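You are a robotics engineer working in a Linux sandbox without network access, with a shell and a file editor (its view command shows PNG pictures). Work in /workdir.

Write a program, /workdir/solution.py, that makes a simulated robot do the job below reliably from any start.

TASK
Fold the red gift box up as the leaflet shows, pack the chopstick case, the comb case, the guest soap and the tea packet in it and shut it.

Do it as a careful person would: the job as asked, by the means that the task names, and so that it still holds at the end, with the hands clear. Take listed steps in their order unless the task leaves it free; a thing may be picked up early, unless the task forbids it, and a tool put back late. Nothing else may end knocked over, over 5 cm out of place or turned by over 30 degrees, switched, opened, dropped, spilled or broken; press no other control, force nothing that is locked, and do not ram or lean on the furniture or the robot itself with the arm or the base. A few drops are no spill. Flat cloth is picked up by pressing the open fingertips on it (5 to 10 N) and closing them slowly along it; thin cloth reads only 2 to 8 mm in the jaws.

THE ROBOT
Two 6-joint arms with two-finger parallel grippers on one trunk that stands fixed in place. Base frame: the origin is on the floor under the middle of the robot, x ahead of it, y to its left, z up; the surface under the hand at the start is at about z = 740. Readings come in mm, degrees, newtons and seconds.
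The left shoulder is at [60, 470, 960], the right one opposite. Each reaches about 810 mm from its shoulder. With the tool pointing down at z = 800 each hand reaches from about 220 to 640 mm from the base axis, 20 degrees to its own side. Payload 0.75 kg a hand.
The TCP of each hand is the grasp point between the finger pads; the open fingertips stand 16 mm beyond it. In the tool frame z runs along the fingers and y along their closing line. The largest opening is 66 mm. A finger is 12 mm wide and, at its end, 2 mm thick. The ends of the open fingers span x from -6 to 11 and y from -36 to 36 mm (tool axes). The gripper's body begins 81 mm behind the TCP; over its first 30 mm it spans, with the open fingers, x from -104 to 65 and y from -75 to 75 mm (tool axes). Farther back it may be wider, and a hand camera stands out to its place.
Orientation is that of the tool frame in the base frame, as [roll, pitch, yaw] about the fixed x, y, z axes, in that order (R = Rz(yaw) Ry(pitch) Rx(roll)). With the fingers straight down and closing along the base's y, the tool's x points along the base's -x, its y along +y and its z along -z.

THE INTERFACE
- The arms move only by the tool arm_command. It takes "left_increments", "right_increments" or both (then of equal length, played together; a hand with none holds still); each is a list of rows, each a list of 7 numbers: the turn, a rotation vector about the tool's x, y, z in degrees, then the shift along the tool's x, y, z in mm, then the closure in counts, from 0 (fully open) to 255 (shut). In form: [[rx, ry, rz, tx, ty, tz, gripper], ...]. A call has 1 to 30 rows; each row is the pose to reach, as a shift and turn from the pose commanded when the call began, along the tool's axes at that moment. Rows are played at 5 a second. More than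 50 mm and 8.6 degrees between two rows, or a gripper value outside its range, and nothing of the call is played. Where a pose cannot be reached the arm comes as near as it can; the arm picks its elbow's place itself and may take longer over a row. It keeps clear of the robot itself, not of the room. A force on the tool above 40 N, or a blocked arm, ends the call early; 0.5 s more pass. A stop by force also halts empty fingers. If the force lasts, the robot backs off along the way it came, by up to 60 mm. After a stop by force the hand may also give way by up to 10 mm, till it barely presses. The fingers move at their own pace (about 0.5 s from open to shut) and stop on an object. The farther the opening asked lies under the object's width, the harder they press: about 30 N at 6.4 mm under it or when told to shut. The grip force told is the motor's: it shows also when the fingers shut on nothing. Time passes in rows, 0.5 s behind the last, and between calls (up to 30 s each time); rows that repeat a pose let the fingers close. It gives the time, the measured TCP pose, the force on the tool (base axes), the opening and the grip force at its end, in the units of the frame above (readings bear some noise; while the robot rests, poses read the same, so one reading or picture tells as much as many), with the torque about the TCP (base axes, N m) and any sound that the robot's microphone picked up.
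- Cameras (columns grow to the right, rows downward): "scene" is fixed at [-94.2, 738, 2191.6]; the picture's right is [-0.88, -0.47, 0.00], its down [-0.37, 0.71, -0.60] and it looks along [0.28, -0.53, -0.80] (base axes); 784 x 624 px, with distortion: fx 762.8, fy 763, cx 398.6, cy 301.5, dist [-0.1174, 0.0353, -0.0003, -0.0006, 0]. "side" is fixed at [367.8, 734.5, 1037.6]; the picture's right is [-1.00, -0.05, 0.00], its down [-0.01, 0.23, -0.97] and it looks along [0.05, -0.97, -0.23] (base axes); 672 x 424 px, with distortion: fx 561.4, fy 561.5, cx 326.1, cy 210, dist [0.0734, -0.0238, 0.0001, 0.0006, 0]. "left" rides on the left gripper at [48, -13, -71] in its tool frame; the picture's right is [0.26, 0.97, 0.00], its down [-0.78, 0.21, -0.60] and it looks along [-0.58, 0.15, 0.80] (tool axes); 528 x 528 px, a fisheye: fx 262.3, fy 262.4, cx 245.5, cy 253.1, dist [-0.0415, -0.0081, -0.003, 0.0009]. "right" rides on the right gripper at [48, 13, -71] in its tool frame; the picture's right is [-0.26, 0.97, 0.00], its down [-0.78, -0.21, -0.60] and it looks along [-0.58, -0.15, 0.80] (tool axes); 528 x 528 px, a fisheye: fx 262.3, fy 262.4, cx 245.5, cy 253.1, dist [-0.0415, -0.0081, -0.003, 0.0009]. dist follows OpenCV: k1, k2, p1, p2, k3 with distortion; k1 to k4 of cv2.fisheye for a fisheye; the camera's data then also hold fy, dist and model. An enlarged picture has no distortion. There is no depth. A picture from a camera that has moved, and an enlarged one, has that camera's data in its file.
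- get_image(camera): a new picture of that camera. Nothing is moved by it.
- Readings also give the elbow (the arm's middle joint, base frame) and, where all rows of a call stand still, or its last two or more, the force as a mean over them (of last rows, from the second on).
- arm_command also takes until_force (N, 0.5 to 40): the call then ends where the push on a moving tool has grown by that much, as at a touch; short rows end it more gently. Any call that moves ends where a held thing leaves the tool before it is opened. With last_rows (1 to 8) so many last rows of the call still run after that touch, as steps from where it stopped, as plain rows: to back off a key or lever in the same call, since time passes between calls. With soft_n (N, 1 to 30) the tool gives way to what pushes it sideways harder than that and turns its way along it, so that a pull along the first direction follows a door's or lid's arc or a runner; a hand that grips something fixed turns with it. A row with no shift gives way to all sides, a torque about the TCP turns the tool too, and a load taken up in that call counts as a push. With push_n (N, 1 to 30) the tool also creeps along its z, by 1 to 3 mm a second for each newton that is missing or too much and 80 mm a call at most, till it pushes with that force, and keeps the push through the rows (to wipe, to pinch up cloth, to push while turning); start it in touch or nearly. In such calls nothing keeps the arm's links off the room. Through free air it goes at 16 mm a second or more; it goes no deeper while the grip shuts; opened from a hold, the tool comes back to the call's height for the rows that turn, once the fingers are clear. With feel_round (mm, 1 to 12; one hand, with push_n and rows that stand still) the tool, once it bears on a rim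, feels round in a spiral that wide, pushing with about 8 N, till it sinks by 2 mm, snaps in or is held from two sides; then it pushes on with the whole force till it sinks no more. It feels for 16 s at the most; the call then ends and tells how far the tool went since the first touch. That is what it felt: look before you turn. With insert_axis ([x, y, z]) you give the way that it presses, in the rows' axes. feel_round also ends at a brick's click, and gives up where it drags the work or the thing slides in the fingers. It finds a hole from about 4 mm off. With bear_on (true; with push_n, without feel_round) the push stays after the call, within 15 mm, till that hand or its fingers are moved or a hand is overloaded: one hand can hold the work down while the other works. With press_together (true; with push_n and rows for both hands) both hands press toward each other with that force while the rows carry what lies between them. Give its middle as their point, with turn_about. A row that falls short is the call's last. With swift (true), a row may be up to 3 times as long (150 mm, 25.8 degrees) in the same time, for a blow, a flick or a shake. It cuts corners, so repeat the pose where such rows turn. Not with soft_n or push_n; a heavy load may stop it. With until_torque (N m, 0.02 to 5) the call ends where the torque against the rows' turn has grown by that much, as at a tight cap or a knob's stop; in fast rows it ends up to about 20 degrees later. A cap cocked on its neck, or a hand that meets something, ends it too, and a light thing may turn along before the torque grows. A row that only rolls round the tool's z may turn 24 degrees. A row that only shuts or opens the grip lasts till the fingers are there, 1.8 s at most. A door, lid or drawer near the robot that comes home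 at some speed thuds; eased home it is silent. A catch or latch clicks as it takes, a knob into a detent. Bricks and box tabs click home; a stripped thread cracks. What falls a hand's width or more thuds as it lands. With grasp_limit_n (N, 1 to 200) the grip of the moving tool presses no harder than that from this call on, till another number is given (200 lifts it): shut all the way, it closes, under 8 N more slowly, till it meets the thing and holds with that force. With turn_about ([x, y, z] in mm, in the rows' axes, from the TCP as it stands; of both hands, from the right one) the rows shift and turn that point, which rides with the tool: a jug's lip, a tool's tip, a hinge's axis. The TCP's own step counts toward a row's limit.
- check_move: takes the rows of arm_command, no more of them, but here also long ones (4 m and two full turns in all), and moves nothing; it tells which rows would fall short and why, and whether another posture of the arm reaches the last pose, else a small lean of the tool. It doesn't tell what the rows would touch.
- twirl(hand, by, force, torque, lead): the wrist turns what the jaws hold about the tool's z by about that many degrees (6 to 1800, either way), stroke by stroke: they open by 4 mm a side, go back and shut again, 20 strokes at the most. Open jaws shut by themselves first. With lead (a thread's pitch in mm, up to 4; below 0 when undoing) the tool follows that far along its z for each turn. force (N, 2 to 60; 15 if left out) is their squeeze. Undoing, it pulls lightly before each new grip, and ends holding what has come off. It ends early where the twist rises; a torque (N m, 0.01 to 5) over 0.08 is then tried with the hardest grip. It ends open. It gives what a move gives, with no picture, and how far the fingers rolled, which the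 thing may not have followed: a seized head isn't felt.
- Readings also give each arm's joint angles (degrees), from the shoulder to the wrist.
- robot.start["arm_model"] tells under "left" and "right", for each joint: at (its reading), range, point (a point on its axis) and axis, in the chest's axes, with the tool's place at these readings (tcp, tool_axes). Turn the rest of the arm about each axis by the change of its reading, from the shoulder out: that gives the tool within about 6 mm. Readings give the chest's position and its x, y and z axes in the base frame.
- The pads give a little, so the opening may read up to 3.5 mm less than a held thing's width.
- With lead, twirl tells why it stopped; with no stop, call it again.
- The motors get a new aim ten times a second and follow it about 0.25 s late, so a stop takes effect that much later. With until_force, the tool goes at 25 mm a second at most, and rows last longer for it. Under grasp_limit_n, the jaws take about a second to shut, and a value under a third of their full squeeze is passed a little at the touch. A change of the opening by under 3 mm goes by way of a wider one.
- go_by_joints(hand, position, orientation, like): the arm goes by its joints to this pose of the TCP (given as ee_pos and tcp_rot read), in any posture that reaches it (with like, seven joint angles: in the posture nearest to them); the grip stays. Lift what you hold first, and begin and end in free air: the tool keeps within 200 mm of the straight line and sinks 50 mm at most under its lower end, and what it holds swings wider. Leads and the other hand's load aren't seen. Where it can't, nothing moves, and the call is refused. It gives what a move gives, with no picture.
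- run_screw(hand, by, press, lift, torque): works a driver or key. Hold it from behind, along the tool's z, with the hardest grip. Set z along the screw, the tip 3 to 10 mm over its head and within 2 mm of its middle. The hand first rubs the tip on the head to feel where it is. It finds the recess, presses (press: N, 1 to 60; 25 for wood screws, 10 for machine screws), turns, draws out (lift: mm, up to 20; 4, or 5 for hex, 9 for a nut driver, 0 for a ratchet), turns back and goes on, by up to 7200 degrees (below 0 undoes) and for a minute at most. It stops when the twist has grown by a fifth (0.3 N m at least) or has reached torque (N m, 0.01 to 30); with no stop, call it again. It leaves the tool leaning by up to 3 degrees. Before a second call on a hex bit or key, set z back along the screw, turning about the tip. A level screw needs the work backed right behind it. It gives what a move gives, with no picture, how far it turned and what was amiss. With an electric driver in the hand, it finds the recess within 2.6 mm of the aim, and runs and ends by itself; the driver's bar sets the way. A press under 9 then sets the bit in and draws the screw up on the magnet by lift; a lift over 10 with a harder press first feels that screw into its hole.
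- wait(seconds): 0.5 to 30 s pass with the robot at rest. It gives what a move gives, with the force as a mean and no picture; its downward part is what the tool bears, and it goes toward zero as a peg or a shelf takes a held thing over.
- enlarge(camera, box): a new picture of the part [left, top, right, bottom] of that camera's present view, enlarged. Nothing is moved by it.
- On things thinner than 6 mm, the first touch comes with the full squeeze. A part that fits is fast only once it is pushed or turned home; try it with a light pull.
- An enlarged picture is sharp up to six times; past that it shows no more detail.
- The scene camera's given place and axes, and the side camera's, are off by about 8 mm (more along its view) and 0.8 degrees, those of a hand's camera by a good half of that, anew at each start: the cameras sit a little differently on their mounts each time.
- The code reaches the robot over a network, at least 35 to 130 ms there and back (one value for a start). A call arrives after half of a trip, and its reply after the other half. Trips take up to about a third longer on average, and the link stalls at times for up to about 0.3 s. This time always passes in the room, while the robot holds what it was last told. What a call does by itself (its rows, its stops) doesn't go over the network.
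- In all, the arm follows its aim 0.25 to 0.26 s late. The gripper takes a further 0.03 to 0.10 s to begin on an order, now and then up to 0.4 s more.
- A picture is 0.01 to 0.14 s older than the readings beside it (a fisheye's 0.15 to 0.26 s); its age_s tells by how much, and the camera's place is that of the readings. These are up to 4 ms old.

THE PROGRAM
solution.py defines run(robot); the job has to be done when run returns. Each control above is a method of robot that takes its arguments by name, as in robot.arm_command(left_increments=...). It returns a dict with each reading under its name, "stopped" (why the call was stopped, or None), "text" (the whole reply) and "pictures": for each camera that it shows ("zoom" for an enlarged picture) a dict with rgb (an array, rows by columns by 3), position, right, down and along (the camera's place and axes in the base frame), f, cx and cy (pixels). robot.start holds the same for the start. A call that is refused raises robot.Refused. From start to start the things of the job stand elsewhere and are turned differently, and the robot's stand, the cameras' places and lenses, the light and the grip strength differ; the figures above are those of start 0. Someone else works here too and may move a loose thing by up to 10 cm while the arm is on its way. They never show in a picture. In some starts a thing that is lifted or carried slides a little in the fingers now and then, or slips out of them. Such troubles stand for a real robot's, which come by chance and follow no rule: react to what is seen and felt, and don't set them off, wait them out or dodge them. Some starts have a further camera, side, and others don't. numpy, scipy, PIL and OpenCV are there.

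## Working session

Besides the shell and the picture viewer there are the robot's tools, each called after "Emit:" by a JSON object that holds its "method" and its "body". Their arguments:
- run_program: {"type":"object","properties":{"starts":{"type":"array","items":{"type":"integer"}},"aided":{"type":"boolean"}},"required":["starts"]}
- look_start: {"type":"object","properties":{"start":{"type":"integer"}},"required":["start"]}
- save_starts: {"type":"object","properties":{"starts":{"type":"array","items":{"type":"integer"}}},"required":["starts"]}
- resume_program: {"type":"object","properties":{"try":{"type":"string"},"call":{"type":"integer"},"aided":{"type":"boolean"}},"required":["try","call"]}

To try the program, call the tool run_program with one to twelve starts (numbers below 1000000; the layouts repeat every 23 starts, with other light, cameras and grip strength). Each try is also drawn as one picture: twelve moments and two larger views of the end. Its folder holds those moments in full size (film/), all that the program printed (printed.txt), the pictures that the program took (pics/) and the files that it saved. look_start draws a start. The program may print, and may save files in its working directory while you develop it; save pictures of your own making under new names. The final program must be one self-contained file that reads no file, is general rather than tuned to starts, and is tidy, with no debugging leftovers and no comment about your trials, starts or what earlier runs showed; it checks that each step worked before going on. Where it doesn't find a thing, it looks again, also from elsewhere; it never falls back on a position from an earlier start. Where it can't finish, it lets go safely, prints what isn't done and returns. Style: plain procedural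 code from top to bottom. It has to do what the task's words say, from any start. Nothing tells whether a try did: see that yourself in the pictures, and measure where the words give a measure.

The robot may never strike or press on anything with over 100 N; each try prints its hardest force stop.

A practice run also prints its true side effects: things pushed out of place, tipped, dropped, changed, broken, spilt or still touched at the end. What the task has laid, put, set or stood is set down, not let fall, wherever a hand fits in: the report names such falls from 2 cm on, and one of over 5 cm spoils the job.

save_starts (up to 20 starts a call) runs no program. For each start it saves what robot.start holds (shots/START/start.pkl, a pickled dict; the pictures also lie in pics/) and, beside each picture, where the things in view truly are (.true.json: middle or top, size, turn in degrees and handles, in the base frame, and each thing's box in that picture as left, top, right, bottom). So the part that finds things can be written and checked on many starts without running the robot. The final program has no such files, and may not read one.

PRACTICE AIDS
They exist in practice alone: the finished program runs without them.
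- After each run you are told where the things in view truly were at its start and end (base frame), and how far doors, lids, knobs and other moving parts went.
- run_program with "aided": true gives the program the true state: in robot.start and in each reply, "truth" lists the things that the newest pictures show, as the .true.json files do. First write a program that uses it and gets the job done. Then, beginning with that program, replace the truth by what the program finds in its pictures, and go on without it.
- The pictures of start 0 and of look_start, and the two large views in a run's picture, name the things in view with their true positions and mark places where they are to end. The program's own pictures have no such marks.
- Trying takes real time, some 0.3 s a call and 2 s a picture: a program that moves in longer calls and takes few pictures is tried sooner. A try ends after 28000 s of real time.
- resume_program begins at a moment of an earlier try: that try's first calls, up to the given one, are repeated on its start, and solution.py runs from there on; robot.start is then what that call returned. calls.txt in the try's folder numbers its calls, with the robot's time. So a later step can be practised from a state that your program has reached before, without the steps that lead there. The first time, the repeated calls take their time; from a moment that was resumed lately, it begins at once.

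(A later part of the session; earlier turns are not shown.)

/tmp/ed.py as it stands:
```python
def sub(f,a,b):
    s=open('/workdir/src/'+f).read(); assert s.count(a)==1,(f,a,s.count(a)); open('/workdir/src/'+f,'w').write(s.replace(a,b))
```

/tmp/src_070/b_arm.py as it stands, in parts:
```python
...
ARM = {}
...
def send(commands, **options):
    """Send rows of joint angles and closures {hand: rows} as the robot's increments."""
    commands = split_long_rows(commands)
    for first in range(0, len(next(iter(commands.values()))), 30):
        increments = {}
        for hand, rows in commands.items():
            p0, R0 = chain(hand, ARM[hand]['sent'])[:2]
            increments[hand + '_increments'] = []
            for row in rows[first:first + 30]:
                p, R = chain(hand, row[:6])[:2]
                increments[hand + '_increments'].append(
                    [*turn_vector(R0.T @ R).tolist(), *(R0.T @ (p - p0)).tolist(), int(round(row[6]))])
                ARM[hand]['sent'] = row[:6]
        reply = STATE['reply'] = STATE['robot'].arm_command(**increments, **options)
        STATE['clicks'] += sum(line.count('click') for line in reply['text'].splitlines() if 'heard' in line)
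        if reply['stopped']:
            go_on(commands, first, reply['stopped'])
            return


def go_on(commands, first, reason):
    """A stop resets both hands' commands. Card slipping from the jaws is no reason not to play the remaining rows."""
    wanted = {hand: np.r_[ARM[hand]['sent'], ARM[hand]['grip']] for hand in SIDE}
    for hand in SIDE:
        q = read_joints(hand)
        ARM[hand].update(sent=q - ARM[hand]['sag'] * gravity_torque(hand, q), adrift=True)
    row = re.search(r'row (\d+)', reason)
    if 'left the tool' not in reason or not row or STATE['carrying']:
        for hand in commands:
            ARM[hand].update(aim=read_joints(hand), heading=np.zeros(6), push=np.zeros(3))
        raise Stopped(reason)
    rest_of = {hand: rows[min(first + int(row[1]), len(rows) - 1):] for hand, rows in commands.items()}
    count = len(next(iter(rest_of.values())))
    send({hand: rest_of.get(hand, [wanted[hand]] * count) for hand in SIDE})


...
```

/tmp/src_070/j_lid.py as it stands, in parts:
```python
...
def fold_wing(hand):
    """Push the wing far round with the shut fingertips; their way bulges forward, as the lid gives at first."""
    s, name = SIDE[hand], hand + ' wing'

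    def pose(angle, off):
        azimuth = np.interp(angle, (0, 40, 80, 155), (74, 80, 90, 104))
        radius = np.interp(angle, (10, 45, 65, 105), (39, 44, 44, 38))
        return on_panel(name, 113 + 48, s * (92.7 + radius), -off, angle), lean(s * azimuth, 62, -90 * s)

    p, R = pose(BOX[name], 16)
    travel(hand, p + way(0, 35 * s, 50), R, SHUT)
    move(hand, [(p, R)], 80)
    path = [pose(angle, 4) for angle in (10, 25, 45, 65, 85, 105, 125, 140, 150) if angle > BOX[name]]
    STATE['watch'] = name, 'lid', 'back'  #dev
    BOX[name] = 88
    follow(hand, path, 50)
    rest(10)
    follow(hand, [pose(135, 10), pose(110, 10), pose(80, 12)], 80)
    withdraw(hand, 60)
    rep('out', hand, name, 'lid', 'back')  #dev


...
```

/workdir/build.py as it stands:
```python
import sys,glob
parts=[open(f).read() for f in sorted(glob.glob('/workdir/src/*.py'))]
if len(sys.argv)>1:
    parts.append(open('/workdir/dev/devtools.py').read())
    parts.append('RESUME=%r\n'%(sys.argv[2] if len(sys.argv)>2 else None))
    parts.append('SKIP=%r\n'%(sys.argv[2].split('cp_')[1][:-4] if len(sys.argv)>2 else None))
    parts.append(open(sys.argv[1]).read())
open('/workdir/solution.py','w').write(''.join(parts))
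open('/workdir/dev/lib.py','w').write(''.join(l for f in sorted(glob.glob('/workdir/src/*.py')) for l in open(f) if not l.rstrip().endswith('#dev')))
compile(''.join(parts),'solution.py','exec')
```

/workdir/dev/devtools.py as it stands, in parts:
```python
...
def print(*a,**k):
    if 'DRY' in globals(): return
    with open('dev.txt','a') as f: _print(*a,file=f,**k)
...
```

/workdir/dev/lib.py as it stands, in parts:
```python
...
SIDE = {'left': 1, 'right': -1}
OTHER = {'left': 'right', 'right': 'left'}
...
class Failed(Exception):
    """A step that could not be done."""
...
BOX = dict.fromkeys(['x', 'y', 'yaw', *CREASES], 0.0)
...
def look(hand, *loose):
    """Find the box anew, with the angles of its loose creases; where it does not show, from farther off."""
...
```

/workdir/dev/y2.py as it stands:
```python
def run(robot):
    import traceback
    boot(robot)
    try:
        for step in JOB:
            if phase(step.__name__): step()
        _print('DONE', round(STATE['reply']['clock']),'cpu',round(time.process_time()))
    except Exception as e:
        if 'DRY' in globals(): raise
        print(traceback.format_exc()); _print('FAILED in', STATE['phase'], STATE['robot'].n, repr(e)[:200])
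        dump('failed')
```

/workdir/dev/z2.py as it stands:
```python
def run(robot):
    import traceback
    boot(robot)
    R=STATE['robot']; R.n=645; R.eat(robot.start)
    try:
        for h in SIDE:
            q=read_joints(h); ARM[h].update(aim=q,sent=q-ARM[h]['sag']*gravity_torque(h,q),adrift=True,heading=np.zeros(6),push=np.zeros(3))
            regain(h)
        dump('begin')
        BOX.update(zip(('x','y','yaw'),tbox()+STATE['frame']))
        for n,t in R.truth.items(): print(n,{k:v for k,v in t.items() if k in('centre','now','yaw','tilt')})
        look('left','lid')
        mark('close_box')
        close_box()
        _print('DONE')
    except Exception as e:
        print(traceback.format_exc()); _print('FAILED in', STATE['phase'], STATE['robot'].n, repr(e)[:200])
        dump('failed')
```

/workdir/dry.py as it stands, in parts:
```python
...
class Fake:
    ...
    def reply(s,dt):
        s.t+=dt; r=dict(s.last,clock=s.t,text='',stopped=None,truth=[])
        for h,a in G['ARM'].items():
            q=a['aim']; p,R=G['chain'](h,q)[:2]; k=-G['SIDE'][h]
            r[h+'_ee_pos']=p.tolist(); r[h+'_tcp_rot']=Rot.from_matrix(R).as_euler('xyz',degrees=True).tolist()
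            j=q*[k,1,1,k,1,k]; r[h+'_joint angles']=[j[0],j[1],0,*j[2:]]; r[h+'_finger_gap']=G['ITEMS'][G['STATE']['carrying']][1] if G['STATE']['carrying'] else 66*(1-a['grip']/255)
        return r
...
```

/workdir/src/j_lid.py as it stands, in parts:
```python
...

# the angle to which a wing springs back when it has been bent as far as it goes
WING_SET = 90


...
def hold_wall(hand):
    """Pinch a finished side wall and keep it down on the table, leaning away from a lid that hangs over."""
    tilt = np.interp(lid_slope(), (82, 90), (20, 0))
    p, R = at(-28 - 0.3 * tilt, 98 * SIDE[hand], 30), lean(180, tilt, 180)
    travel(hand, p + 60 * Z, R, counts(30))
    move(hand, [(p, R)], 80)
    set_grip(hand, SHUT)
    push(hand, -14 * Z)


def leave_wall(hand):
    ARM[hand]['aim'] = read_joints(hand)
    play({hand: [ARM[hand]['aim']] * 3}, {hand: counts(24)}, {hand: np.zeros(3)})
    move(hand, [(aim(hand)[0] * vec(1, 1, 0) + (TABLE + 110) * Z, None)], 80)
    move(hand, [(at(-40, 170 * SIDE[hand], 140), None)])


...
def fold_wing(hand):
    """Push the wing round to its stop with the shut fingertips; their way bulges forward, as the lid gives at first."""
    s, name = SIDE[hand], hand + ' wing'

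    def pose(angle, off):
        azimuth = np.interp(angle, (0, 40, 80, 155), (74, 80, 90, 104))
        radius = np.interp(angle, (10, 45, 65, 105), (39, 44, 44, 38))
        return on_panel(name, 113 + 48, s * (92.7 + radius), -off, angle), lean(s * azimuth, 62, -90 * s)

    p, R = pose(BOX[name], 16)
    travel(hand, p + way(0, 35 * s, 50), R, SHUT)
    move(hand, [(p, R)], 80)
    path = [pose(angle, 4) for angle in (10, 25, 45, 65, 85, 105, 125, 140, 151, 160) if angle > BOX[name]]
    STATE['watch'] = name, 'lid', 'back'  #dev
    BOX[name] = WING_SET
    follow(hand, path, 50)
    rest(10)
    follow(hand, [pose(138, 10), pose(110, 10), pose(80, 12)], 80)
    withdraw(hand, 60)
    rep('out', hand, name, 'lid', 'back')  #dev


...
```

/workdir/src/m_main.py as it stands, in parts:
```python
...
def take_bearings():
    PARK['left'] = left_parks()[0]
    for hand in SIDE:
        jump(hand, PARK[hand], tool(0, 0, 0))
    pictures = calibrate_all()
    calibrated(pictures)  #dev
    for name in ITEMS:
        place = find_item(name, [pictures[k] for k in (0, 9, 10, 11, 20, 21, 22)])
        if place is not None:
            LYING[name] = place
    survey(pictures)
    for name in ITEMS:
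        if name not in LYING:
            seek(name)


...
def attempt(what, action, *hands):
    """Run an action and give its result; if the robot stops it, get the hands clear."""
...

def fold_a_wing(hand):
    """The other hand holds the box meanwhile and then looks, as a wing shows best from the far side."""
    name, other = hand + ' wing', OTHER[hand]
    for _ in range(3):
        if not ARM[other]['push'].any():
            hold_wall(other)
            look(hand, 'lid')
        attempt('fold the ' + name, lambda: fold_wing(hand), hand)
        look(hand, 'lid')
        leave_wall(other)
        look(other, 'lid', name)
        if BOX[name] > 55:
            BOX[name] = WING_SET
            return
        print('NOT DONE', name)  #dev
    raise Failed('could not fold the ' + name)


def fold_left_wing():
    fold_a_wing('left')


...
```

```bash
cd /workdir && cp dev/clean_070.py solution.py; grep -vE "^(red|chop|inside|comb|guest|tea|right|left|front|yuan|two|nine|four|seven|numeral|one|knurled|offer|back|lid|board|tuck|gift|  MOVED)" runs/074_start148/dev.txt | cut -c1-200
```

```text
[651 1130s] begin | ([353.0, -27.0, 741.0], -1.0, 0) back=85? front=85? Lbackear=90 Lfrontear=90? Linner=89 Louter=90 Ltop=92 Lwing=82 Rbackear=90? Rfrontear=90? Rinner=90? Router=90? Rtop=93 Rwing=90
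[655 1132s] look left n612/803 [350.7 -30.5  -1.3] err [ 1.4 -2.7  0.6] lid 1/? Louter 82/90
  [658] steer 93 46 [ 64.    9.4 167.1] F [16.3 -9.5 -5.3] lid=2.6 tuck=49.1 Lwing=82.4 Rwing=89.6 back=85.3 front=85.4? [352.0, -27.0, 741.0] -1.0 0 gap 42.1
  [659] steer 82 58 [ 40.5  10.6 159.8] F [ 15.3 -10.   -2.6] lid=14.0 tuck=66.0 Lwing=82.4 Rwing=89.6 back=85.3 front=85.4? [352.0, -27.0, 741.0] -1.0 0 gap 42.1
  [660] steer 74 74 [ 23.2  10.1 152.2] F [12.4 -9.1 -0.8] lid=24.1 tuck=75.2 Lwing=82.4 Rwing=89.6 back=85.4 front=85.4? [352.0, -27.0, 741.0] -1.0 0 gap 42.1
  [661] steer 66 88 [  8.8   7.8 141.9] F [ 9.  -8.3 -0.6] lid=32.7 tuck=85.3 Lwing=82.3 Rwing=89.6 back=85.4 front=85.4 [352.0, -27.0, 741.0] -1.0 0 gap 42.1
  [662] steer 60 98 [  8.2   9.  131.7] F [-5.6  6.6  4. ] lid=32.9 tuck=101.0 Lwing=82.3 Rwing=89.6 back=85.4 front=85.4 [352.0, -27.0, 741.0] -1.0 0 gap 46.1
  [665] backed [67.9 -7.6 34.7] F [-7.7 -7.3  3.1]  [352.0, -27.0, 741.0] -1.0 0 gap 40.1
  [666] steer 50 105 [  3.   10.2 123.2] F [ 9.9 -9.1  4.1] lid=33.3 tuck=112.4 Lwing=80.9 Rwing=89.6 back=85.7 front=85.4? [350.0, -26.0, 741.0] 0.0 0 gap 46.6
  BOXMOVED 669 steer 81 [350.0, -26.0, 741.0] 0.0 -> [342.0, -28.0, 741.0] 0.0 0
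  [669] steer 81 50 [ 37.9   8.3 163. ] F [-13.6   8.5   2.1] lid=13.0 tuck=65.9 Lwing=80.9 Rwing=89.6 back=86.0 front=85.4? [342.0, -28.0, 741.0] 0.0 0 gap 45.6
  [670] backed out [ 38.9 138.5 202. ] F [11.4 -5.3 -4.1] lid=13.0 tuck=65.9 Lwing=80.9 Rwing=89.6 back=86.0 front=85.4? [342.0, -28.0, 741.0] 0.0 0 gap 45.6
the lid sticks on its way down
[674 1166s] look left n569/691 [342.  -31.1   0.2] err [ 3.6 -2.3  1.1] lid 13/13 Lwing 88/81
NOT DONE lid
  TEXT 679 right hand out of reach, approached as far as the arm can: row 3 (row 3: the arm would meet the robot's body; short by 3.0 mm and 0.0 degrees)
[683 1182s] look left n554/684 [341.  -30.9  -0.3] err [ 3.6 -2.1  0.6] lid 14/14
  [686] follow [14.8 87.6 98.1] F [-4.2  4.8  3.4] Lwing=104.5 lid=13.8? back=86.0? [341.0, -27.0, 741.0] 0.0 0 gap 0.0
  [687] follow [20.2 74.3 99.1] F [-4.2  4.8  1.8] Lwing=126.0 lid=13.8? back=86.0? [341.0, -27.0, 741.0] 0.0 0 gap 0.0
  [688] follow [ 23.8  64.7 100.4] F [-5.7  5.6  2.8] Lwing=138.5 lid=12.7 back=86.0? [341.0, -27.0, 741.0] 0.0 0 gap 0.0
  [689] follow [ 30.4  61.9 101.3] F [-4.7  5.7  3.5] Lwing=146.8 lid=11.2 back=86.0? [341.0, -27.0, 741.0] 0.0 0 gap 0.0
  [690] follow [ 37.5  57.9 102.5] F [-5.   6.4  4.2] Lwing=157.2 lid=10.9 back=86.0? [341.0, -27.0, 741.0] 0.0 0 gap 0.0
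  [692] follow [ 19.7  72.3 101.8] F [ 5.5 -5.1 -6.6] Lwing=126.7 lid=10.9? back=86.0? [341.0, -27.0, 741.0] 0.0 0 gap 0.0
  [693] follow [14.3 89.4 96.8] F [ 0.6 -2.   2. ] Lwing=101.5 lid=10.9? back=86.0? [341.0, -27.0, 741.0] 0.0 0 gap 0.0
  [694] follow [ 14.9 111.4 100. ] F [-0.9 -0.4 -7.1] Lwing=95.2 lid=10.9? back=86.0? [341.0, -27.0, 741.0] 0.0 0 gap 0.0
  [695] out [ 15.1 163.7 128.6] F [ 6.6 -3.9 -5. ] Lwing=95.1 lid=10.9? back=86.0? [341.0, -27.0, 741.0] 0.0 0 gap 0.0
[699 1214s] look left n569/699 [340.9 -30.7  -0.2] err [ 3.5 -2.9  0.6] lid 14/13
[706 1225s] look right n573/679 [338.3 -30.5  -1.5] err [ 3.9 -2.7  0.4] lid 13/? Lwing 110/95
  TEXT 711 left hand out of reach, approached as far as the arm can: row 1 (row 1: the arm would meet the robot's body; short by 3.0 mm and 0.0 degrees)
[715 1238s] look right n792/950 [338.2 -31.2  -1.2] err [ 3.8 -2.5  0.7] lid 14/14 Linner 96/84
  [718] follow [ 15.5 -86.7  98.7] F [-4.5 -4.   3.3] Rwing=105.5 lid=13.8? back=85.9? [338.0, -28.0, 741.0] -1.0 0 gap 0.0
  [719] follow [ 20.6 -75.   99.2] F [ 0.8 -2.3 -6.8] Rwing=126.3 lid=13.8? back=85.9? [338.0, -28.0, 741.0] -1.0 0 gap 0.0
  [720] follow [ 24.9 -64.9 101.6] F [ 0.3 -1.9 -3.5] Rwing=140.2 lid=12.6 back=85.9? [338.0, -28.0, 741.0] -1.0 0 gap 0.0
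  [721] follow [ 29.5 -61.7 100.8] F [-4.9 -3.7  3.7] Rwing=147.6 lid=12.0 back=85.9? [338.0, -28.0, 741.0] -1.0 0 gap 0.0
  [722] follow [ 37.  -58.2 102.6] F [-5.1 -4.3  2.5] Rwing=157.2 lid=10.2 back=85.9? [338.0, -28.0, 741.0] -1.0 0 gap 0.0
  [724] follow [ 21.6 -71.5  99.9] F [ 5.8  3.6 -6.5] Rwing=128.3 lid=10.2? back=85.9? [338.0, -28.0, 741.0] -1.0 0 gap 0.0
  [725] follow [ 14.4 -89.6  97.7] F [ 4.9  4.7 -6.3] Rwing=100.1 lid=10.2? back=85.9? [338.0, -28.0, 741.0] -1.0 0 gap 0.0
  [726] follow [  13.6 -112.7   98.6] F [-6.1 -2.2  2.3] Rwing=95.2 lid=10.2? back=85.9? [338.0, -28.0, 741.0] -1.0 0 gap 0.0
  [727] out [  14.4 -164.5  127.5] F [ 5.7  3.3 -5.3] Rwing=95.1 lid=10.2? back=85.9? [338.0, -28.0, 741.0] -1.0 0 gap 0.0
[731 1270s] look right n808/967 [338.2 -31.3  -1.2] err [ 3.8 -2.5  0.7] lid 13/13 Linner 96/84
[738 1282s] look left n587/724 [337.2 -31.5  -0.8] err [ 2.8 -2.7  1.1] lid 13/? Rwing 95/95
  [741] steer 81 46 [ 38.9   6.1 179.2] F [ 15.3 -10.6  -3.6] lid=13.3 tuck=65.6 Lwing=95.0 Rwing=95.1 back=85.9 front=85.1? [338.0, -28.0, 741.0] -1.0 0 gap 42.2
  [742] steer 81 58 [ 36.5   6.6 171.7] F [ 13.5 -10.   -4.3] lid=13.3 tuck=65.6 Lwing=95.0 Rwing=95.1 back=85.9 front=85.1? [338.0, -28.0, 741.0] -1.0 0 gap 42.2
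  [743] steer 74 74 [ 24.1   7.1 163.2] F [11.6 -9.7 -3.1] lid=18.1 tuck=65.6 Lwing=95.0 Rwing=95.1 back=85.9 front=85.1? [338.0, -28.0, 741.0] -1.0 0 gap 42.2
  [744] steer 66 88 [ 10.8   6.3 153.9] F [ 10.4 -10.3  -1. ] lid=24.8 tuck=76.2 Lwing=95.0 Rwing=95.1 back=85.9 front=85.1 [338.0, -28.0, 741.0] -1.0 0 gap 41.9
  [745] steer 60 98 [  5.8   5.7 141.8] F [-6.6  7.8  3.2] lid=29.2 tuck=87.4 Lwing=95.0 Rwing=95.1 back=85.9 front=85.1 [338.0, -28.0, 741.0] -1.0 0 gap 46.4
  [748] backed [66.8 -4.4 38.3] F [-8.4 -6.2  3.2]  [337.0, -28.0, 741.0] -1.0 0 gap 40.7
  [749] steer 50 105 [ -3.5   4.9 129. ] F [  9.1 -11.7  -0.5] lid=36.3 tuck=96.8 Lwing=95.0 Rwing=95.1 back=85.9 front=85.1? [337.0, -28.0, 741.0] -1.0 0 gap 46.5
  [752] steer 81 50 [ 38.3   4.9 176.9] F [-12.7   8.4   1.5] lid=18.9 tuck=65.9 Lwing=95.0 Rwing=95.1 back=85.9 front=85.2? [337.0, -28.0, 741.0] -1.0 0 gap 45.9
  [753] backed out [ 39.4 135.4 214.1] F [10.8 -5.4 -4.1] lid=18.9 tuck=65.9 Lwing=95.0 Rwing=95.1 back=85.9 front=85.2? [337.0, -28.0, 741.0] -1.0 0 gap 45.9
the lid sticks on its way down
[757 1315s] look left n554/685 [336.9 -31.3  -0.8] err [ 3.5 -2.5  1.1] lid 19/19
NOT DONE lid
[766 1331s] look left n500/707 [333.4 -28.6  -1.6] err [ 0.  -2.8  0.3] lid 20/18
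  [769] follow [11.  86.5 93.1] F [-5.6  5.1  3.9] Lwing=105.3 lid=18.4? back=85.9? [337.0, -25.0, 741.0] -1.0 0 gap 0.1
  [770] follow [15.  74.9 93.3] F [ 0.3  1.9 -5.7] Lwing=122.0 lid=18.4? back=85.9? [337.0, -25.0, 741.0] -1.0 0 gap 0.1
  [771] follow [21.  65.1 99.8] F [ 0.1  1.4 -5.3] Lwing=135.8 lid=15.5 back=85.9? [337.0, -25.0, 741.0] -1.0 0 gap 0.1
  [772] follow [24.8 61.9 96.8] F [-5.6  5.3  4.2] Lwing=141.3 lid=14.7 back=85.9? [337.0, -25.0, 741.0] -1.0 0 gap 0.1
  [773] follow [31.1 58.2 98. ] F [-5.5  5.5  2.9] Lwing=149.9 lid=14.1 back=85.9? [337.0, -25.0, 741.0] -1.0 0 gap 0.1
  [775] follow [15.9 71.3 96.6] F [ 4.7 -6.2 -7. ] Lwing=124.4 lid=13.9? back=85.9? [337.0, -25.0, 741.0] -1.0 0 gap 0.1
  [776] follow [10.2 90.  91.3] F [ 1.6 -2.5  3.9] Lwing=99.4 lid=13.9? back=85.9? [337.0, -25.0, 741.0] -1.0 0 gap 0.1
  [777] follow [ 10.3 111.7  93. ] F [-2.7  1.  -3.4] Lwing=95.1 lid=13.9? back=85.9? [337.0, -25.0, 741.0] -1.0 0 gap 0.1
  [778] out [ 10.5 164.4 121.3] F [ 6.2 -3.5 -5.6] Lwing=95.1 lid=13.9? back=85.9? [337.0, -25.0, 741.0] -1.0 0 gap 0.1
[782 1363s] look left n544/669 [336.1 -28.5  -0.8] err [ 2.7 -2.7  1.1] lid 15/15 Lfrontear 82/90
[789 1375s] look right n544/662 [331.5 -28.   -3. ] err [ 2.1 -3.2  0.9] lid 15/? Lwing 0/95 Ltop 90/96 Rinner 92/86
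NOT DONE left wing
[797 1388s] look left n567/733 [330.7 -26.5  -3.4] err [ 1.3 -2.7  0.5] lid 18/15
  [800] follow [ 47.7 131.1 103.4] F [10.  -2.3 -5.6] Lwing=95.0 lid=15.0? back=85.9? [333.0, -23.0, 741.0] -3.0 0 gap 0.0
  [801] follow [ 36.2 132.5 100.8] F [ 8.5 -2.9 -6. ] Lwing=95.0 lid=15.0? back=85.9? [333.0, -23.0, 741.0] -3.0 0 gap 0.0
  [802] follow [ 22.2 126.4  98.1] F [ 8.8 -4.1 -5.8] Lwing=95.0 lid=15.0? back=85.9? [333.0, -23.0, 741.0] -3.0 0 gap 0.0
  [803] follow [ 11.9 114.7  95.1] F [ 6.9 -3.1 -6.7] Lwing=95.0 lid=15.0? back=85.9? [333.0, -23.0, 741.0] -3.0 0 gap 0.0
  [804] follow [ 11.1 100.2  96.6] F [ 6.6 -3.  -6.1] Lwing=95.0 lid=15.0? back=85.9? [333.0, -23.0, 741.0] -3.0 0 gap 0.0
  [805] follow [11.5 86.8 96.1] F [ 2.5 -1.3  1.1] Lwing=104.5 lid=15.0? back=85.9? [333.0, -23.0, 741.0] -3.0 0 gap 0.0
  [806] follow [15.8 74.8 93.3] F [-5.5  5.   3.4] Lwing=121.6 lid=15.0? back=85.9? [333.0, -23.0, 741.0] -3.0 0 gap 0.0
  [807] follow [22.9 65.8 99.9] F [ 0.1  1.8 -4.8] Lwing=135.8 lid=13.3 back=85.9? [333.0, -23.0, 741.0] -3.0 0 gap 0.0
  [808] follow [27.3 61.  97.9] F [-5.9  5.2  2.8] Lwing=143.5 lid=13.3 back=85.9? [333.0, -23.0, 741.0] -3.0 0 gap 0.0
  [809] follow [32.7 58.9 99.4] F [-5.8  5.5  2.4] Lwing=150.8 lid=13.1 back=85.9? [333.0, -23.0, 741.0] -3.0 0 gap 0.0
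  [811] follow [18.2 71.1 98.1] F [ 6.  -5.3 -6.7] Lwing=126.0 lid=13.1? back=85.9? [333.0, -23.0, 741.0] -3.0 0 gap 0.0
  [812] follow [11.3 89.6 94.1] F [ 1.6 -1.5  2.6] Lwing=100.8 lid=13.1? back=85.9? [333.0, -23.0, 741.0] -3.0 0 gap 0.0
  [813] follow [ 10.4 112.1  93.9] F [-6.4  1.7  3.2] Lwing=95.1 lid=13.1? back=85.9? [333.0, -23.0, 741.0] -3.0 0 gap 0.0
  [814] out [ 11.7 165.4 123.3] F [ 6.  -3.4 -5.2] Lwing=95.1 lid=13.1? back=85.9? [333.0, -23.0, 741.0] -3.0 0 gap 0.0
[818 1423s] look left n576/732 [331.3 -26.   -3.4] err [ 1.9 -3.2  0.4] lid 18/15 Rtop 90/96
[825 1435s] look right n550/666 [331.7 -25.6  -3.5] err [ 2.3 -2.8  0.3] lid 15/? Lwing 0/95 Rinner 92/85
NOT DONE left wing
[834 1451s] look left n592/748 [331.3 -23.5  -3.8] err [ 2.  -2.7  0.1] lid 17/15 Rtop 90/96
  [837] follow [ 47.9 132.3 104. ] F [ 9.  -2.8 -6.8] Lwing=95.0 lid=14.9? back=85.8? [333.0, -20.0, 741.0] -3.0 0 gap 0.0
  [838] follow [ 36.7 131.7 101.7] F [ 9.  -3.5 -6.3] Lwing=95.0 lid=14.9? back=85.8? [333.0, -20.0, 741.0] -3.0 0 gap 0.0
  [839] follow [ 22.2 125.8  97.7] F [ 8.5 -4.1 -6.2] Lwing=95.0 lid=14.9? back=85.8? [333.0, -20.0, 741.0] -3.0 0 gap 0.0
  [840] follow [ 13.  114.9  95.7] F [ 7.9 -3.  -5.9] Lwing=95.0 lid=14.9? back=85.8? [333.0, -20.0, 741.0] -3.0 0 gap 0.0
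  [841] follow [10.3 99.8 96.1] F [ 6.9 -3.8 -6.6] Lwing=95.0 lid=14.9? back=85.8? [333.0, -20.0, 741.0] -3.0 0 gap 0.0
  [842] follow [12.2 87.9 96.3] F [ 7.3 -3.4 -7.3] Lwing=103.1 lid=14.9? back=85.8? [333.0, -20.0, 741.0] -3.0 0 gap 0.0
  [843] follow [16.9 74.  94.9] F [-5.   5.1  4. ] Lwing=123.5 lid=14.9? back=85.8? [333.0, -20.0, 741.0] -3.0 0 gap 0.0
  [844] follow [23.5 66.2 99.6] F [ 0.5  0.1 -6.9] Lwing=136.4 lid=14.0 back=85.8? [333.0, -20.0, 741.0] -3.0 0 gap 0.0
  [845] follow [26.5 61.6 98. ] F [-5.6  5.   3.6] Lwing=143.4 lid=14.0 back=85.8? [333.0, -20.0, 741.0] -3.0 0 gap 0.0
  [846] follow [ 34.1  58.3 100.2] F [-6.8  5.6  2.8] Lwing=152.9 lid=13.1 back=85.8? [333.0, -20.0, 741.0] -3.0 0 gap 0.0
  [848] follow [17.8 71.6 98.1] F [ 5.9 -5.1 -7.4] Lwing=125.2 lid=13.1? back=85.8? [334.0, -20.0, 741.0] -3.0 0 gap 0.0
  [849] follow [11.1 89.3 93. ] F [ 1.  -1.5  2.8] Lwing=100.6 lid=13.1? back=85.8? [334.0, -20.0, 741.0] -3.0 0 gap 0.0
  [850] follow [ 12.  112.2  94.8] F [-5.4  1.9  1.9] Lwing=95.1 lid=13.1? back=85.8? [334.0, -20.0, 741.0] -3.0 0 gap 0.0
  [851] out [ 12.8 164.3 125.1] F [ 7.3 -2.8 -6. ] Lwing=95.1 lid=13.1? back=85.8? [334.0, -20.0, 741.0] -3.0 0 gap 0.0
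[855 1487s] look left n577/730 [331.7 -23.4  -3.8] err [ 1.4 -2.6  0. ] lid 18/15 Rtop 90/96
  BOXMOVED 856 steer 81 [334.0, -20.0, 741.0] -3.0 -> [329.0, -19.0, 741.0] -5.0 0
[862 1498s] look right n562/706 [329.2 -22.1  -5.6] err [ 3.9 -2.3  0.2] lid 15/? Lwing 0/95 Rinner 92/84
NOT DONE left wing
Traceback (most recent call last):
  File "solution.py", line 2185, in run
    close_box()
    ~~~~~~~~~^^
  File "solution.py", line 2025, in close_box
    fold_a_wing(hand)
    ~~~~~~~~~~~^^^^^^
  File "solution.py", line 2008, in fold_a_wing
    raise Failed('could not fold the ' + name)
<run_path>.Failed: could not fold the left wing

[866 1498s] failed | ([329.0, -19.0, 741.0], -5.0, 0) back=86? front=85? Lbackear=90? Lfrontear=90? Linner=83? Louter=90? Ltop=96 Lwing=95 lid=15? Rbackear=90 Rfrontear=90? Rinner=84 Router=90 Rtop=96
```

```bash
cd /workdir && grep -l "out of reach" runs/07[01]*/dev.txt runs/06*/dev.txt 2>/dev/null | wc -l; grep -h "out of reach" runs/071*/dev.txt runs/067*/dev.txt | cut -c1-200 | head; cat > /tmp/e3.py <<'EOF'
exec(open('/tmp/ed.py').read())
sub('j_lid.py','''# the angle to which a wing springs back when it has been bent as far as it goes
WING_SET = 90
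''','''# the angle to which a folded wing springs back
WING_SET = 93
''')
sub('j_lid.py','Push the wing round to its stop with','Push the wing far round with')
sub('j_lid.py','(82, 90), (20, 0))','(82, 90), (16, 0))')
sub('b_arm.py','''        if reply['stopped']:
            go_on(''','''        for hand in commands:
            ARM[hand]['adrift'] |= hand + ' hand out of reach' in reply['text']
        if reply['stopped']:
            go_on(''')
s=open('/workdir/src/m_main.py').read()
a=s.index('def fold_a_wing(hand):'); b=s.index('def fold_left_wing():')
s=s[:a]+'''def work_wing(hand, *checked):
    """The other hand holds the box meanwhile and then looks, as a wing shows best from the far side."""
    other = OTHER[hand]
    if not ARM[other]['push'].any():
        hold_wall(other)
        look(hand, 'lid')
    attempt('fold the %s wing' % hand, lambda: fold_wing(hand), hand)
    look(hand, 'lid')
    leave_wall(other)
    look(other, 'lid', *checked)


def fold_a_wing(hand):
    name = hand + ' wing'
    for _ in range(3):
        work_wing(hand, name)
        if BOX[name] > 55:
            BOX[name] = WING_SET
            return
        print('NOT DONE', name)  #dev
    raise Failed('could not fold the ' + name)


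'''+s[b:]
open('/workdir/src/m_main.py','w').write(s)
sub('m_main.py','''            for hand in SIDE:
                fold_a_wing(hand)
''','''            for hand in SIDE:
                work_wing(hand)
''')
EOF
python3 /tmp/e3.py && python3 build.py dev/z2.py /workdir/runs/071_start148/cp_close_box.pkl
```

```text
2
```

Emit:
{"method": "resume_program", "body": {"try": "070_start148", "call": 645, "aided": true}}

```text
start 148: the program ran to its end; ended at 1369 s after 131 calls; force stops 0; side effects: none; picture: runs/075_start148/film.png
truly, at the start (base frame, mm): red gift box middle [369.0, -84.0, 741.0], turned -68.0 degrees; chopstick case middle [326.0, 253.0, 748.0], turned 1.0 degrees; red gift box inside top [372.0, -83.0, 742.0], turned -68.0 degrees; comb case middle [400.0, -446.0, 748.0], turned -134.0 degrees; guest soap middle [592.0, 150.0, 749.0], turned 95.0 degrees; tea packet middle [592.0, -260.0, 749.0], turned 35.0 degrees; red gift box right front ear middle [339.0, -230.0, 741.0], turned to -0.0 degrees (shut 90.0, open 0.0); red gift box right outer wall middle [418.0, -204.0, 741.0], turned to 0.0 degrees (shut 90.0, open 0.0); red gift box right wall top middle [430.0, -233.0, 741.0], turned to 0.0 degrees (shut 90.0, open 0.0); red gift box right inner wall middle [441.0, -261.0, 741.0], turned to 0.0 degrees (shut 90.0, open 0.0); red gift box front wall middle [291.0, -116.0, 741.0], turned to 0.0 degrees (shut 90.0, open 0.0); red gift box right back ear middle [492.0, -167.0, 741.0], turned to 0.0 degrees (shut 90.0, open 0.0); red gift box left outer wall middle [319.0, 35.0, 741.0], turned to 0.0 degrees (shut 90.0, open 0.0); red gift box left wall top middle [308.0, 64.0, 741.0], turned to 0.0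 degrees (shut 90.0, open 0.0); red gift box left back ear middle [398.0, 61.0, 741.0], turned to 0.0 degrees (shut 90.0, open 0.0); red gift box left inner wall middle [296.0, 92.0, 741.0], turned to 0.0 degrees (shut 90.0, open 0.0)
truly, at the end (base frame, mm): red gift box middle [333.0, -27.0, 741.0], turned -88.0 degrees; chopstick case middle [321.0, -25.0, 768.0], turned 92.0 degrees; comb case middle [333.0, -23.0, 750.0], turned 2.0 degrees; tea packet middle [331.0, -78.0, 751.0], turned 1.0 degrees; knurled post middle [325.0, 345.0, 780.0], turned 90.0 degrees; knurled post middle [415.0, 345.0, 780.0], turned 90.0 degrees; red gift box right wall top middle [336.0, -126.0, 798.0], turned to 93.7 degrees (shut 90.0, open 0.0); red gift box left wall top middle [329.0, 72.0, 798.0], turned to 96.0 degrees (shut 90.0, open 0.0); red gift box right outer wall middle [336.0, -128.0, 770.0], turned to 89.5 degrees (shut 90.0, open 0.0); red gift box left outer wall middle [329.0, 74.0, 770.0], turned to 89.5 degrees (shut 90.0, open 0.0); red gift box left back ear middle [363.0, 73.0, 770.0], turned to 89.5 degrees (shut 90.0, open 0.0); red gift box left lid wing middle [334.0, 64.0, 775.0], turned to 94.2 degrees (shut 90.0, open 0.0); red gift box right lid wing middle [340.0, -118.0, 775.0], turned to 94.1 degrees (shut 90.0, open 0.0); red gift box right inner wall middle [336.0, -123.0, 770.0], turned to 85.8 degrees (shut 90.0, open 0.0); red gift box left inner wall middle [329.0, 69.0, 770.0], turned to 83.9 degrees (shut 90.0, open 0.0); red gift box right front ear middle [302.0, -127.0, 770.0], turned to 89.5 degrees (shut 90.0, open 0.0)
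truly, parts that move: red gift box right front ear turns from 90 (shut) to 0 (open) degrees: -0 at the start, -0 to 89.7 on the way, 89.5 at the end; red gift box right outer wall turns from 90 (shut) to 0 (open) degrees: 0 at the start, 0 to 90.1 on the way, 89.5 at the end; red gift box right wall top turns from 90 (shut) to 0 (open) degrees: 0 at the start, 0 to 94 on the way, 93.7 at the end; red gift box right inner wall turns from 90 (shut) to 0 (open) degrees: 0 at the start, 0 to 87.1 on the way, 85.8 at the end; red gift box front wall turns from 90 (shut) to 0 (open) degrees: 0 at the start, 0 to 85.4 on the way, 85.1 at the end; red gift box right back ear turns from 90 (shut) to 0 (open) degrees: 0 at the start, 0 to 89.7 on the way, 89.5 at the end; red gift box left outer wall turns from 90 (shut) to 0 (open) degrees: 0 at the start, 0 to 90 on the way, 89.5 at the end; red gift box left wall top turns from 90 (shut) to 0 (open) degrees: 0 at the start, 0 to 96.3 on the way, 96 at the end
DONE
```

```bash
cd /workdir && cp dev/clean_070.py solution.py; grep -vE "^(red|chop|inside|comb|guest|tea|right|left|front|yuan|two|nine|four|seven|numeral|one|knurled|offer|back|lid|board|tuck|gift|  MOVED)" runs/075_start148/dev.txt | tail -n +9 | cut -c1-190
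```

```text
  [666] steer 50 105 [  2.3  10.5 121.7] F [ 7.3 -7.6  3.3] lid=33.1 tuck=115.3 Lwing=81.0 Rwing=89.6 back=85.6 front=85.4? [348.0, -26.0, 741.0] 1.0 0 gap 46.0
  BOXMOVED 669 steer 81 [348.0, -26.0, 741.0] 1.0 -> [342.0, -26.0, 741.0] 1.0 0
  [669] steer 81 50 [ 38.3   8.  164.2] F [-11.9   6.6   1.7] lid=13.4 tuck=67.1 Lwing=81.0 Rwing=89.6 back=85.7 front=85.4? [342.0, -26.0, 741.0] 1.0 0 gap 45.8
  [670] backed out [ 39.2 138.4 202.2] F [10.3 -5.6 -3.8] lid=13.4 tuck=67.1 Lwing=81.0 Rwing=89.6 back=85.7 front=85.4? [342.0, -26.0, 741.0] 1.0 0 gap 45.8
the lid sticks on its way down
[674 1167s] look left n568/687 [342.  -29.9   0.6] err [ 3.7 -3.1  0.5] lid 14/13 Lwing 88/81
NOT DONE lid
[683 1183s] look left n568/680 [342.2 -29.9   0.6] err [ 3.8 -3.1  0.5] lid 13/14
  [686] follow [15.6 87.2 98.3] F [-5.2  5.5  3.6] Lwing=104.5 lid=13.5? back=85.7? [342.0, -26.0, 741.0] 1.0 0 gap 0.2
  [687] follow [19.7 75.4 99.1] F [-3.3  6.   2.8] Lwing=123.7 lid=13.5? back=85.7? [342.0, -26.0, 741.0] 1.0 0 gap 0.2
  [688] follow [ 24.5  63.8 101.1] F [-4.1  5.9  3.8] Lwing=139.6 lid=12.6 back=85.7? [342.0, -26.0, 741.0] 1.0 0 gap 0.2
  [689] follow [ 31.5  61.5 101.8] F [-5.   6.5  3.5] Lwing=147.7 lid=11.5 back=85.7? [342.0, -26.0, 741.0] 1.0 0 gap 0.2
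  [690] follow [ 36.5  57.9 102.6] F [-4.9  6.2  3.6] Lwing=155.7 lid=11.2 back=85.7? [342.0, -26.0, 741.0] 1.0 0 gap 0.2
  [692] follow [ 20.7  72.  101.4] F [ 5.3 -5.5 -5.7] Lwing=126.8 lid=11.2? back=85.7? [343.0, -26.0, 741.0] 1.0 0 gap 0.2
  [693] follow [14.8 89.9 98. ] F [ 5.  -5.3 -5.8] Lwing=100.6 lid=11.2? back=85.7? [343.0, -26.0, 741.0] 1.0 0 gap 0.2
  [694] follow [ 13.9 111.6  99.8] F [-4.4  1.8 -1.1] Lwing=94.4 lid=11.2? back=85.7? [343.0, -26.0, 741.0] 1.0 0 gap 0.2
  [695] out [ 15.4 164.2 128.4] F [ 5.8 -4.1 -6.1] Lwing=94.3 lid=11.2? back=85.7? [343.0, -26.0, 741.0] 1.0 0 gap 0.2
[699 1215s] look left n565/707 [342.5 -29.7   0.5] err [ 3.1 -2.9  0.4] lid 13/13
[706 1227s] look right n554/664 [339.6 -29.6  -0.8] err [ 3.2 -2.8  1.1] lid 13/? Ltop 90/96
[715 1241s] look right n794/955 [340.1 -30.6  -0.9] err [ 3.7 -2.8  1. ] lid 13/14 Linner 96/84
  [718] follow [ 15.8 -86.2  98.2] F [-4.1 -2.5  1.4] Rwing=105.9 lid=13.6? back=85.6? [340.0, -27.0, 741.0] -1.0 0 gap 0.0
  [719] follow [ 19.9 -75.2 100.1] F [ 0.4 -2.5 -6.6] Rwing=124.3 lid=13.6? back=85.6? [340.0, -27.0, 741.0] -1.0 0 gap 0.0
  [720] follow [ 24.1 -65.5 100.1] F [-4.4 -4.8  3. ] Rwing=138.2 lid=12.7 back=85.6? [340.0, -27.0, 741.0] -1.0 0 gap 0.0
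  [721] follow [ 31.9 -60.7 101.4] F [-4.3 -5.1  2.7] Rwing=149.9 lid=11.6 back=85.6? [340.0, -27.0, 741.0] -1.0 0 gap 0.0
  [722] follow [ 36.9 -58.5 103. ] F [-4.7 -4.   2.9] Rwing=155.9 lid=10.5 back=85.6? [340.0, -27.0, 741.0] -1.0 0 gap 0.0
  [724] follow [ 22.7 -71.9 101.6] F [ 4.7  3.7 -6.1] Rwing=128.3 lid=10.7? back=85.6? [340.0, -27.0, 741.0] -1.0 0 gap 0.0
  [725] follow [ 14.9 -89.5  99.2] F [0.6 1.  3.5] Rwing=100.3 lid=10.7? back=85.6? [340.0, -27.0, 741.0] -1.0 0 gap 0.0
  [726] follow [  12.5 -112.5   97.5] F [-5.2 -0.9  3.5] Rwing=94.2 lid=10.7? back=85.6? [340.0, -27.0, 741.0] -1.0 0 gap 0.0
  [727] out [  14.2 -165.   127.4] F [ 5.7  2.  -5.7] Rwing=94.2 lid=10.7? back=85.6? [340.0, -27.0, 741.0] -1.0 0 gap 0.0
[731 1272s] look right n801/952 [340.3 -30.6  -0.8] err [ 3.9 -2.9  1.1] lid 13/13 Linner 96/84
  BOXMOVED 732 steer 81 [340.0, -27.0, 741.0] -1.0 -> [335.0, -28.0, 741.0] 2.0 0
[738 1284s] look left n578/687 [335.3 -31.    1.6] err [ 3.9 -2.2  0.5] lid 13/?
  [741] steer 81 46 [ 38.3   8.8 165.6] F [12.3 -9.4 -4. ] lid=14.7 tuck=66.8 Lwing=94.2 Rwing=94.2 back=85.5 front=85.1? [335.0, -28.0, 741.0] 2.0 0 gap 41.6
  [742] steer 81 58 [ 36.4   9.6 158.4] F [11.7 -9.7 -4. ] lid=15.5 tuck=66.9 Lwing=94.2 Rwing=94.2 back=85.5 front=85.1? [335.0, -28.0, 741.0] 2.0 0 gap 41.6
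  [743] steer 74 74 [ 22.1   8.7 152.6] F [  9.3 -10.4  -3.1] lid=25.1 tuck=71.4 Lwing=94.2 Rwing=94.2 back=85.5 front=85.1? [335.0, -28.0, 741.0] 2.0 0 gap 41.7
  [744] steer 66 88 [  9.    8.1 142.5] F [ 10.4 -10.2  -1.2] lid=33.7 tuck=83.9 Lwing=94.2 Rwing=94.2 back=85.6 front=85.1 [335.0, -28.0, 741.0] 2.0 0 gap 41.7
  [745] steer 60 98 [  3.8   8.1 129.7] F [-4.6  5.7  3.2] lid=38.9 tuck=98.3 Lwing=94.2 Rwing=94.2 back=85.6 front=85.1 [335.0, -28.0, 741.0] 2.0 0 gap 45.8
  [748] backed [67.3 -5.9 35.9] F [-4.6 -4.3  3.8]  [336.0, -28.0, 741.0] 2.0 0 gap 40.2
  [749] steer 50 105 [ -8.2   7.5 116.3] F [ 3.8 -6.7 -1.8] lid=49.4 tuck=99.6 Lwing=94.2 Rwing=94.1 back=85.6 front=85.1 [336.0, -28.0, 741.0] 2.0 0 gap 46.0
  [750] steer 40 107 [-14.5   7.8  99.9] F [-6.5 10.8  0.6] lid=56.2 tuck=102.6 Lwing=94.2 Rwing=94.1 back=85.6 front=85.1 [336.0, -28.0, 741.0] 2.0 0 gap 50.1
  [751] steer 30 107 [-20.4   7.4  85.7] F [ 1.9 -3.2  4.2] lid=65.8 tuck=103.8 Lwing=94.2 Rwing=94.1 back=85.6 front=85.1 [336.0, -28.0, 741.0] 2.0 0 gap 50.1
  [752] steer 18 105 [-26.3   7.7  69.7] F [-0.2 -2.3  5. ] lid=76.8 tuck=100.1 Lwing=94.2 Rwing=94.1 back=85.6 front=85.1 [336.0, -28.0, 741.0] 2.0 0 gap 50.1
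[756 1306s] entered | ([336.0, -28.0, 741.0], 2.0, 0) back=86 front=85 Lbackear=90? Lfrontear=90 Linner=84 Louter=90 Ltop=96 Lwing=94 lid=77 Rbackear=90? Rfrontear=90? Rinner=86 Router=90? R
  [757] press 13 [-32.2   8.4  67.1] F [-2.2  6.5  2.7] lid=81.7 tuck=91.6 Lwing=94.2 Rwing=94.1 back=85.6 front=85.1 [335.0, -28.0, 741.0] 2.0 0 gap 57.8
  [758] press 7 [-37.1   9.4  64.7] F [-3.8 10.6  2.7] lid=88.2 tuck=88.6 Lwing=94.2 Rwing=94.1 back=85.7 front=85.1 [333.0, -27.0, 741.0] 2.0 0 gap 66.1
  [759] press -1 [-38.1   9.3  61. ] F [-3.7  8.1  3.7] lid=96.5 tuck=82.4 Lwing=94.2 Rwing=94.1 back=85.7 front=85.1 [333.0, -26.0, 741.0] 2.0 0 gap 65.7
[764 1333s] pressed | ([333.0, -27.0, 741.0], 2.0, 0) back=86 front=85 Lbackear=90? Lfrontear=90 Linner=84 Louter=90 Ltop=96 Lwing=94 lid=96 Rbackear=90? Rfrontear=90? Rinner=86 Router=90? R
[771 1342s] look right n811/1039 [332.9 -30.5   1.7] err [ 3.5 -2.7  0.5] lid 90/96 Linner 96/84
[776 1368s] look left n525/640 [332.7 -30.4   1.8] err [ 3.3 -2.6  0.7] lid 92/? Linner 92/84
```

```bash
cd /workdir && python3 build.py dev/y2.py && (python3 dry.py 3 | tail -1; python3 dry.py 11 | tail -1); python3 build.py dev/y2.py
```

```text
press 
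press 
```

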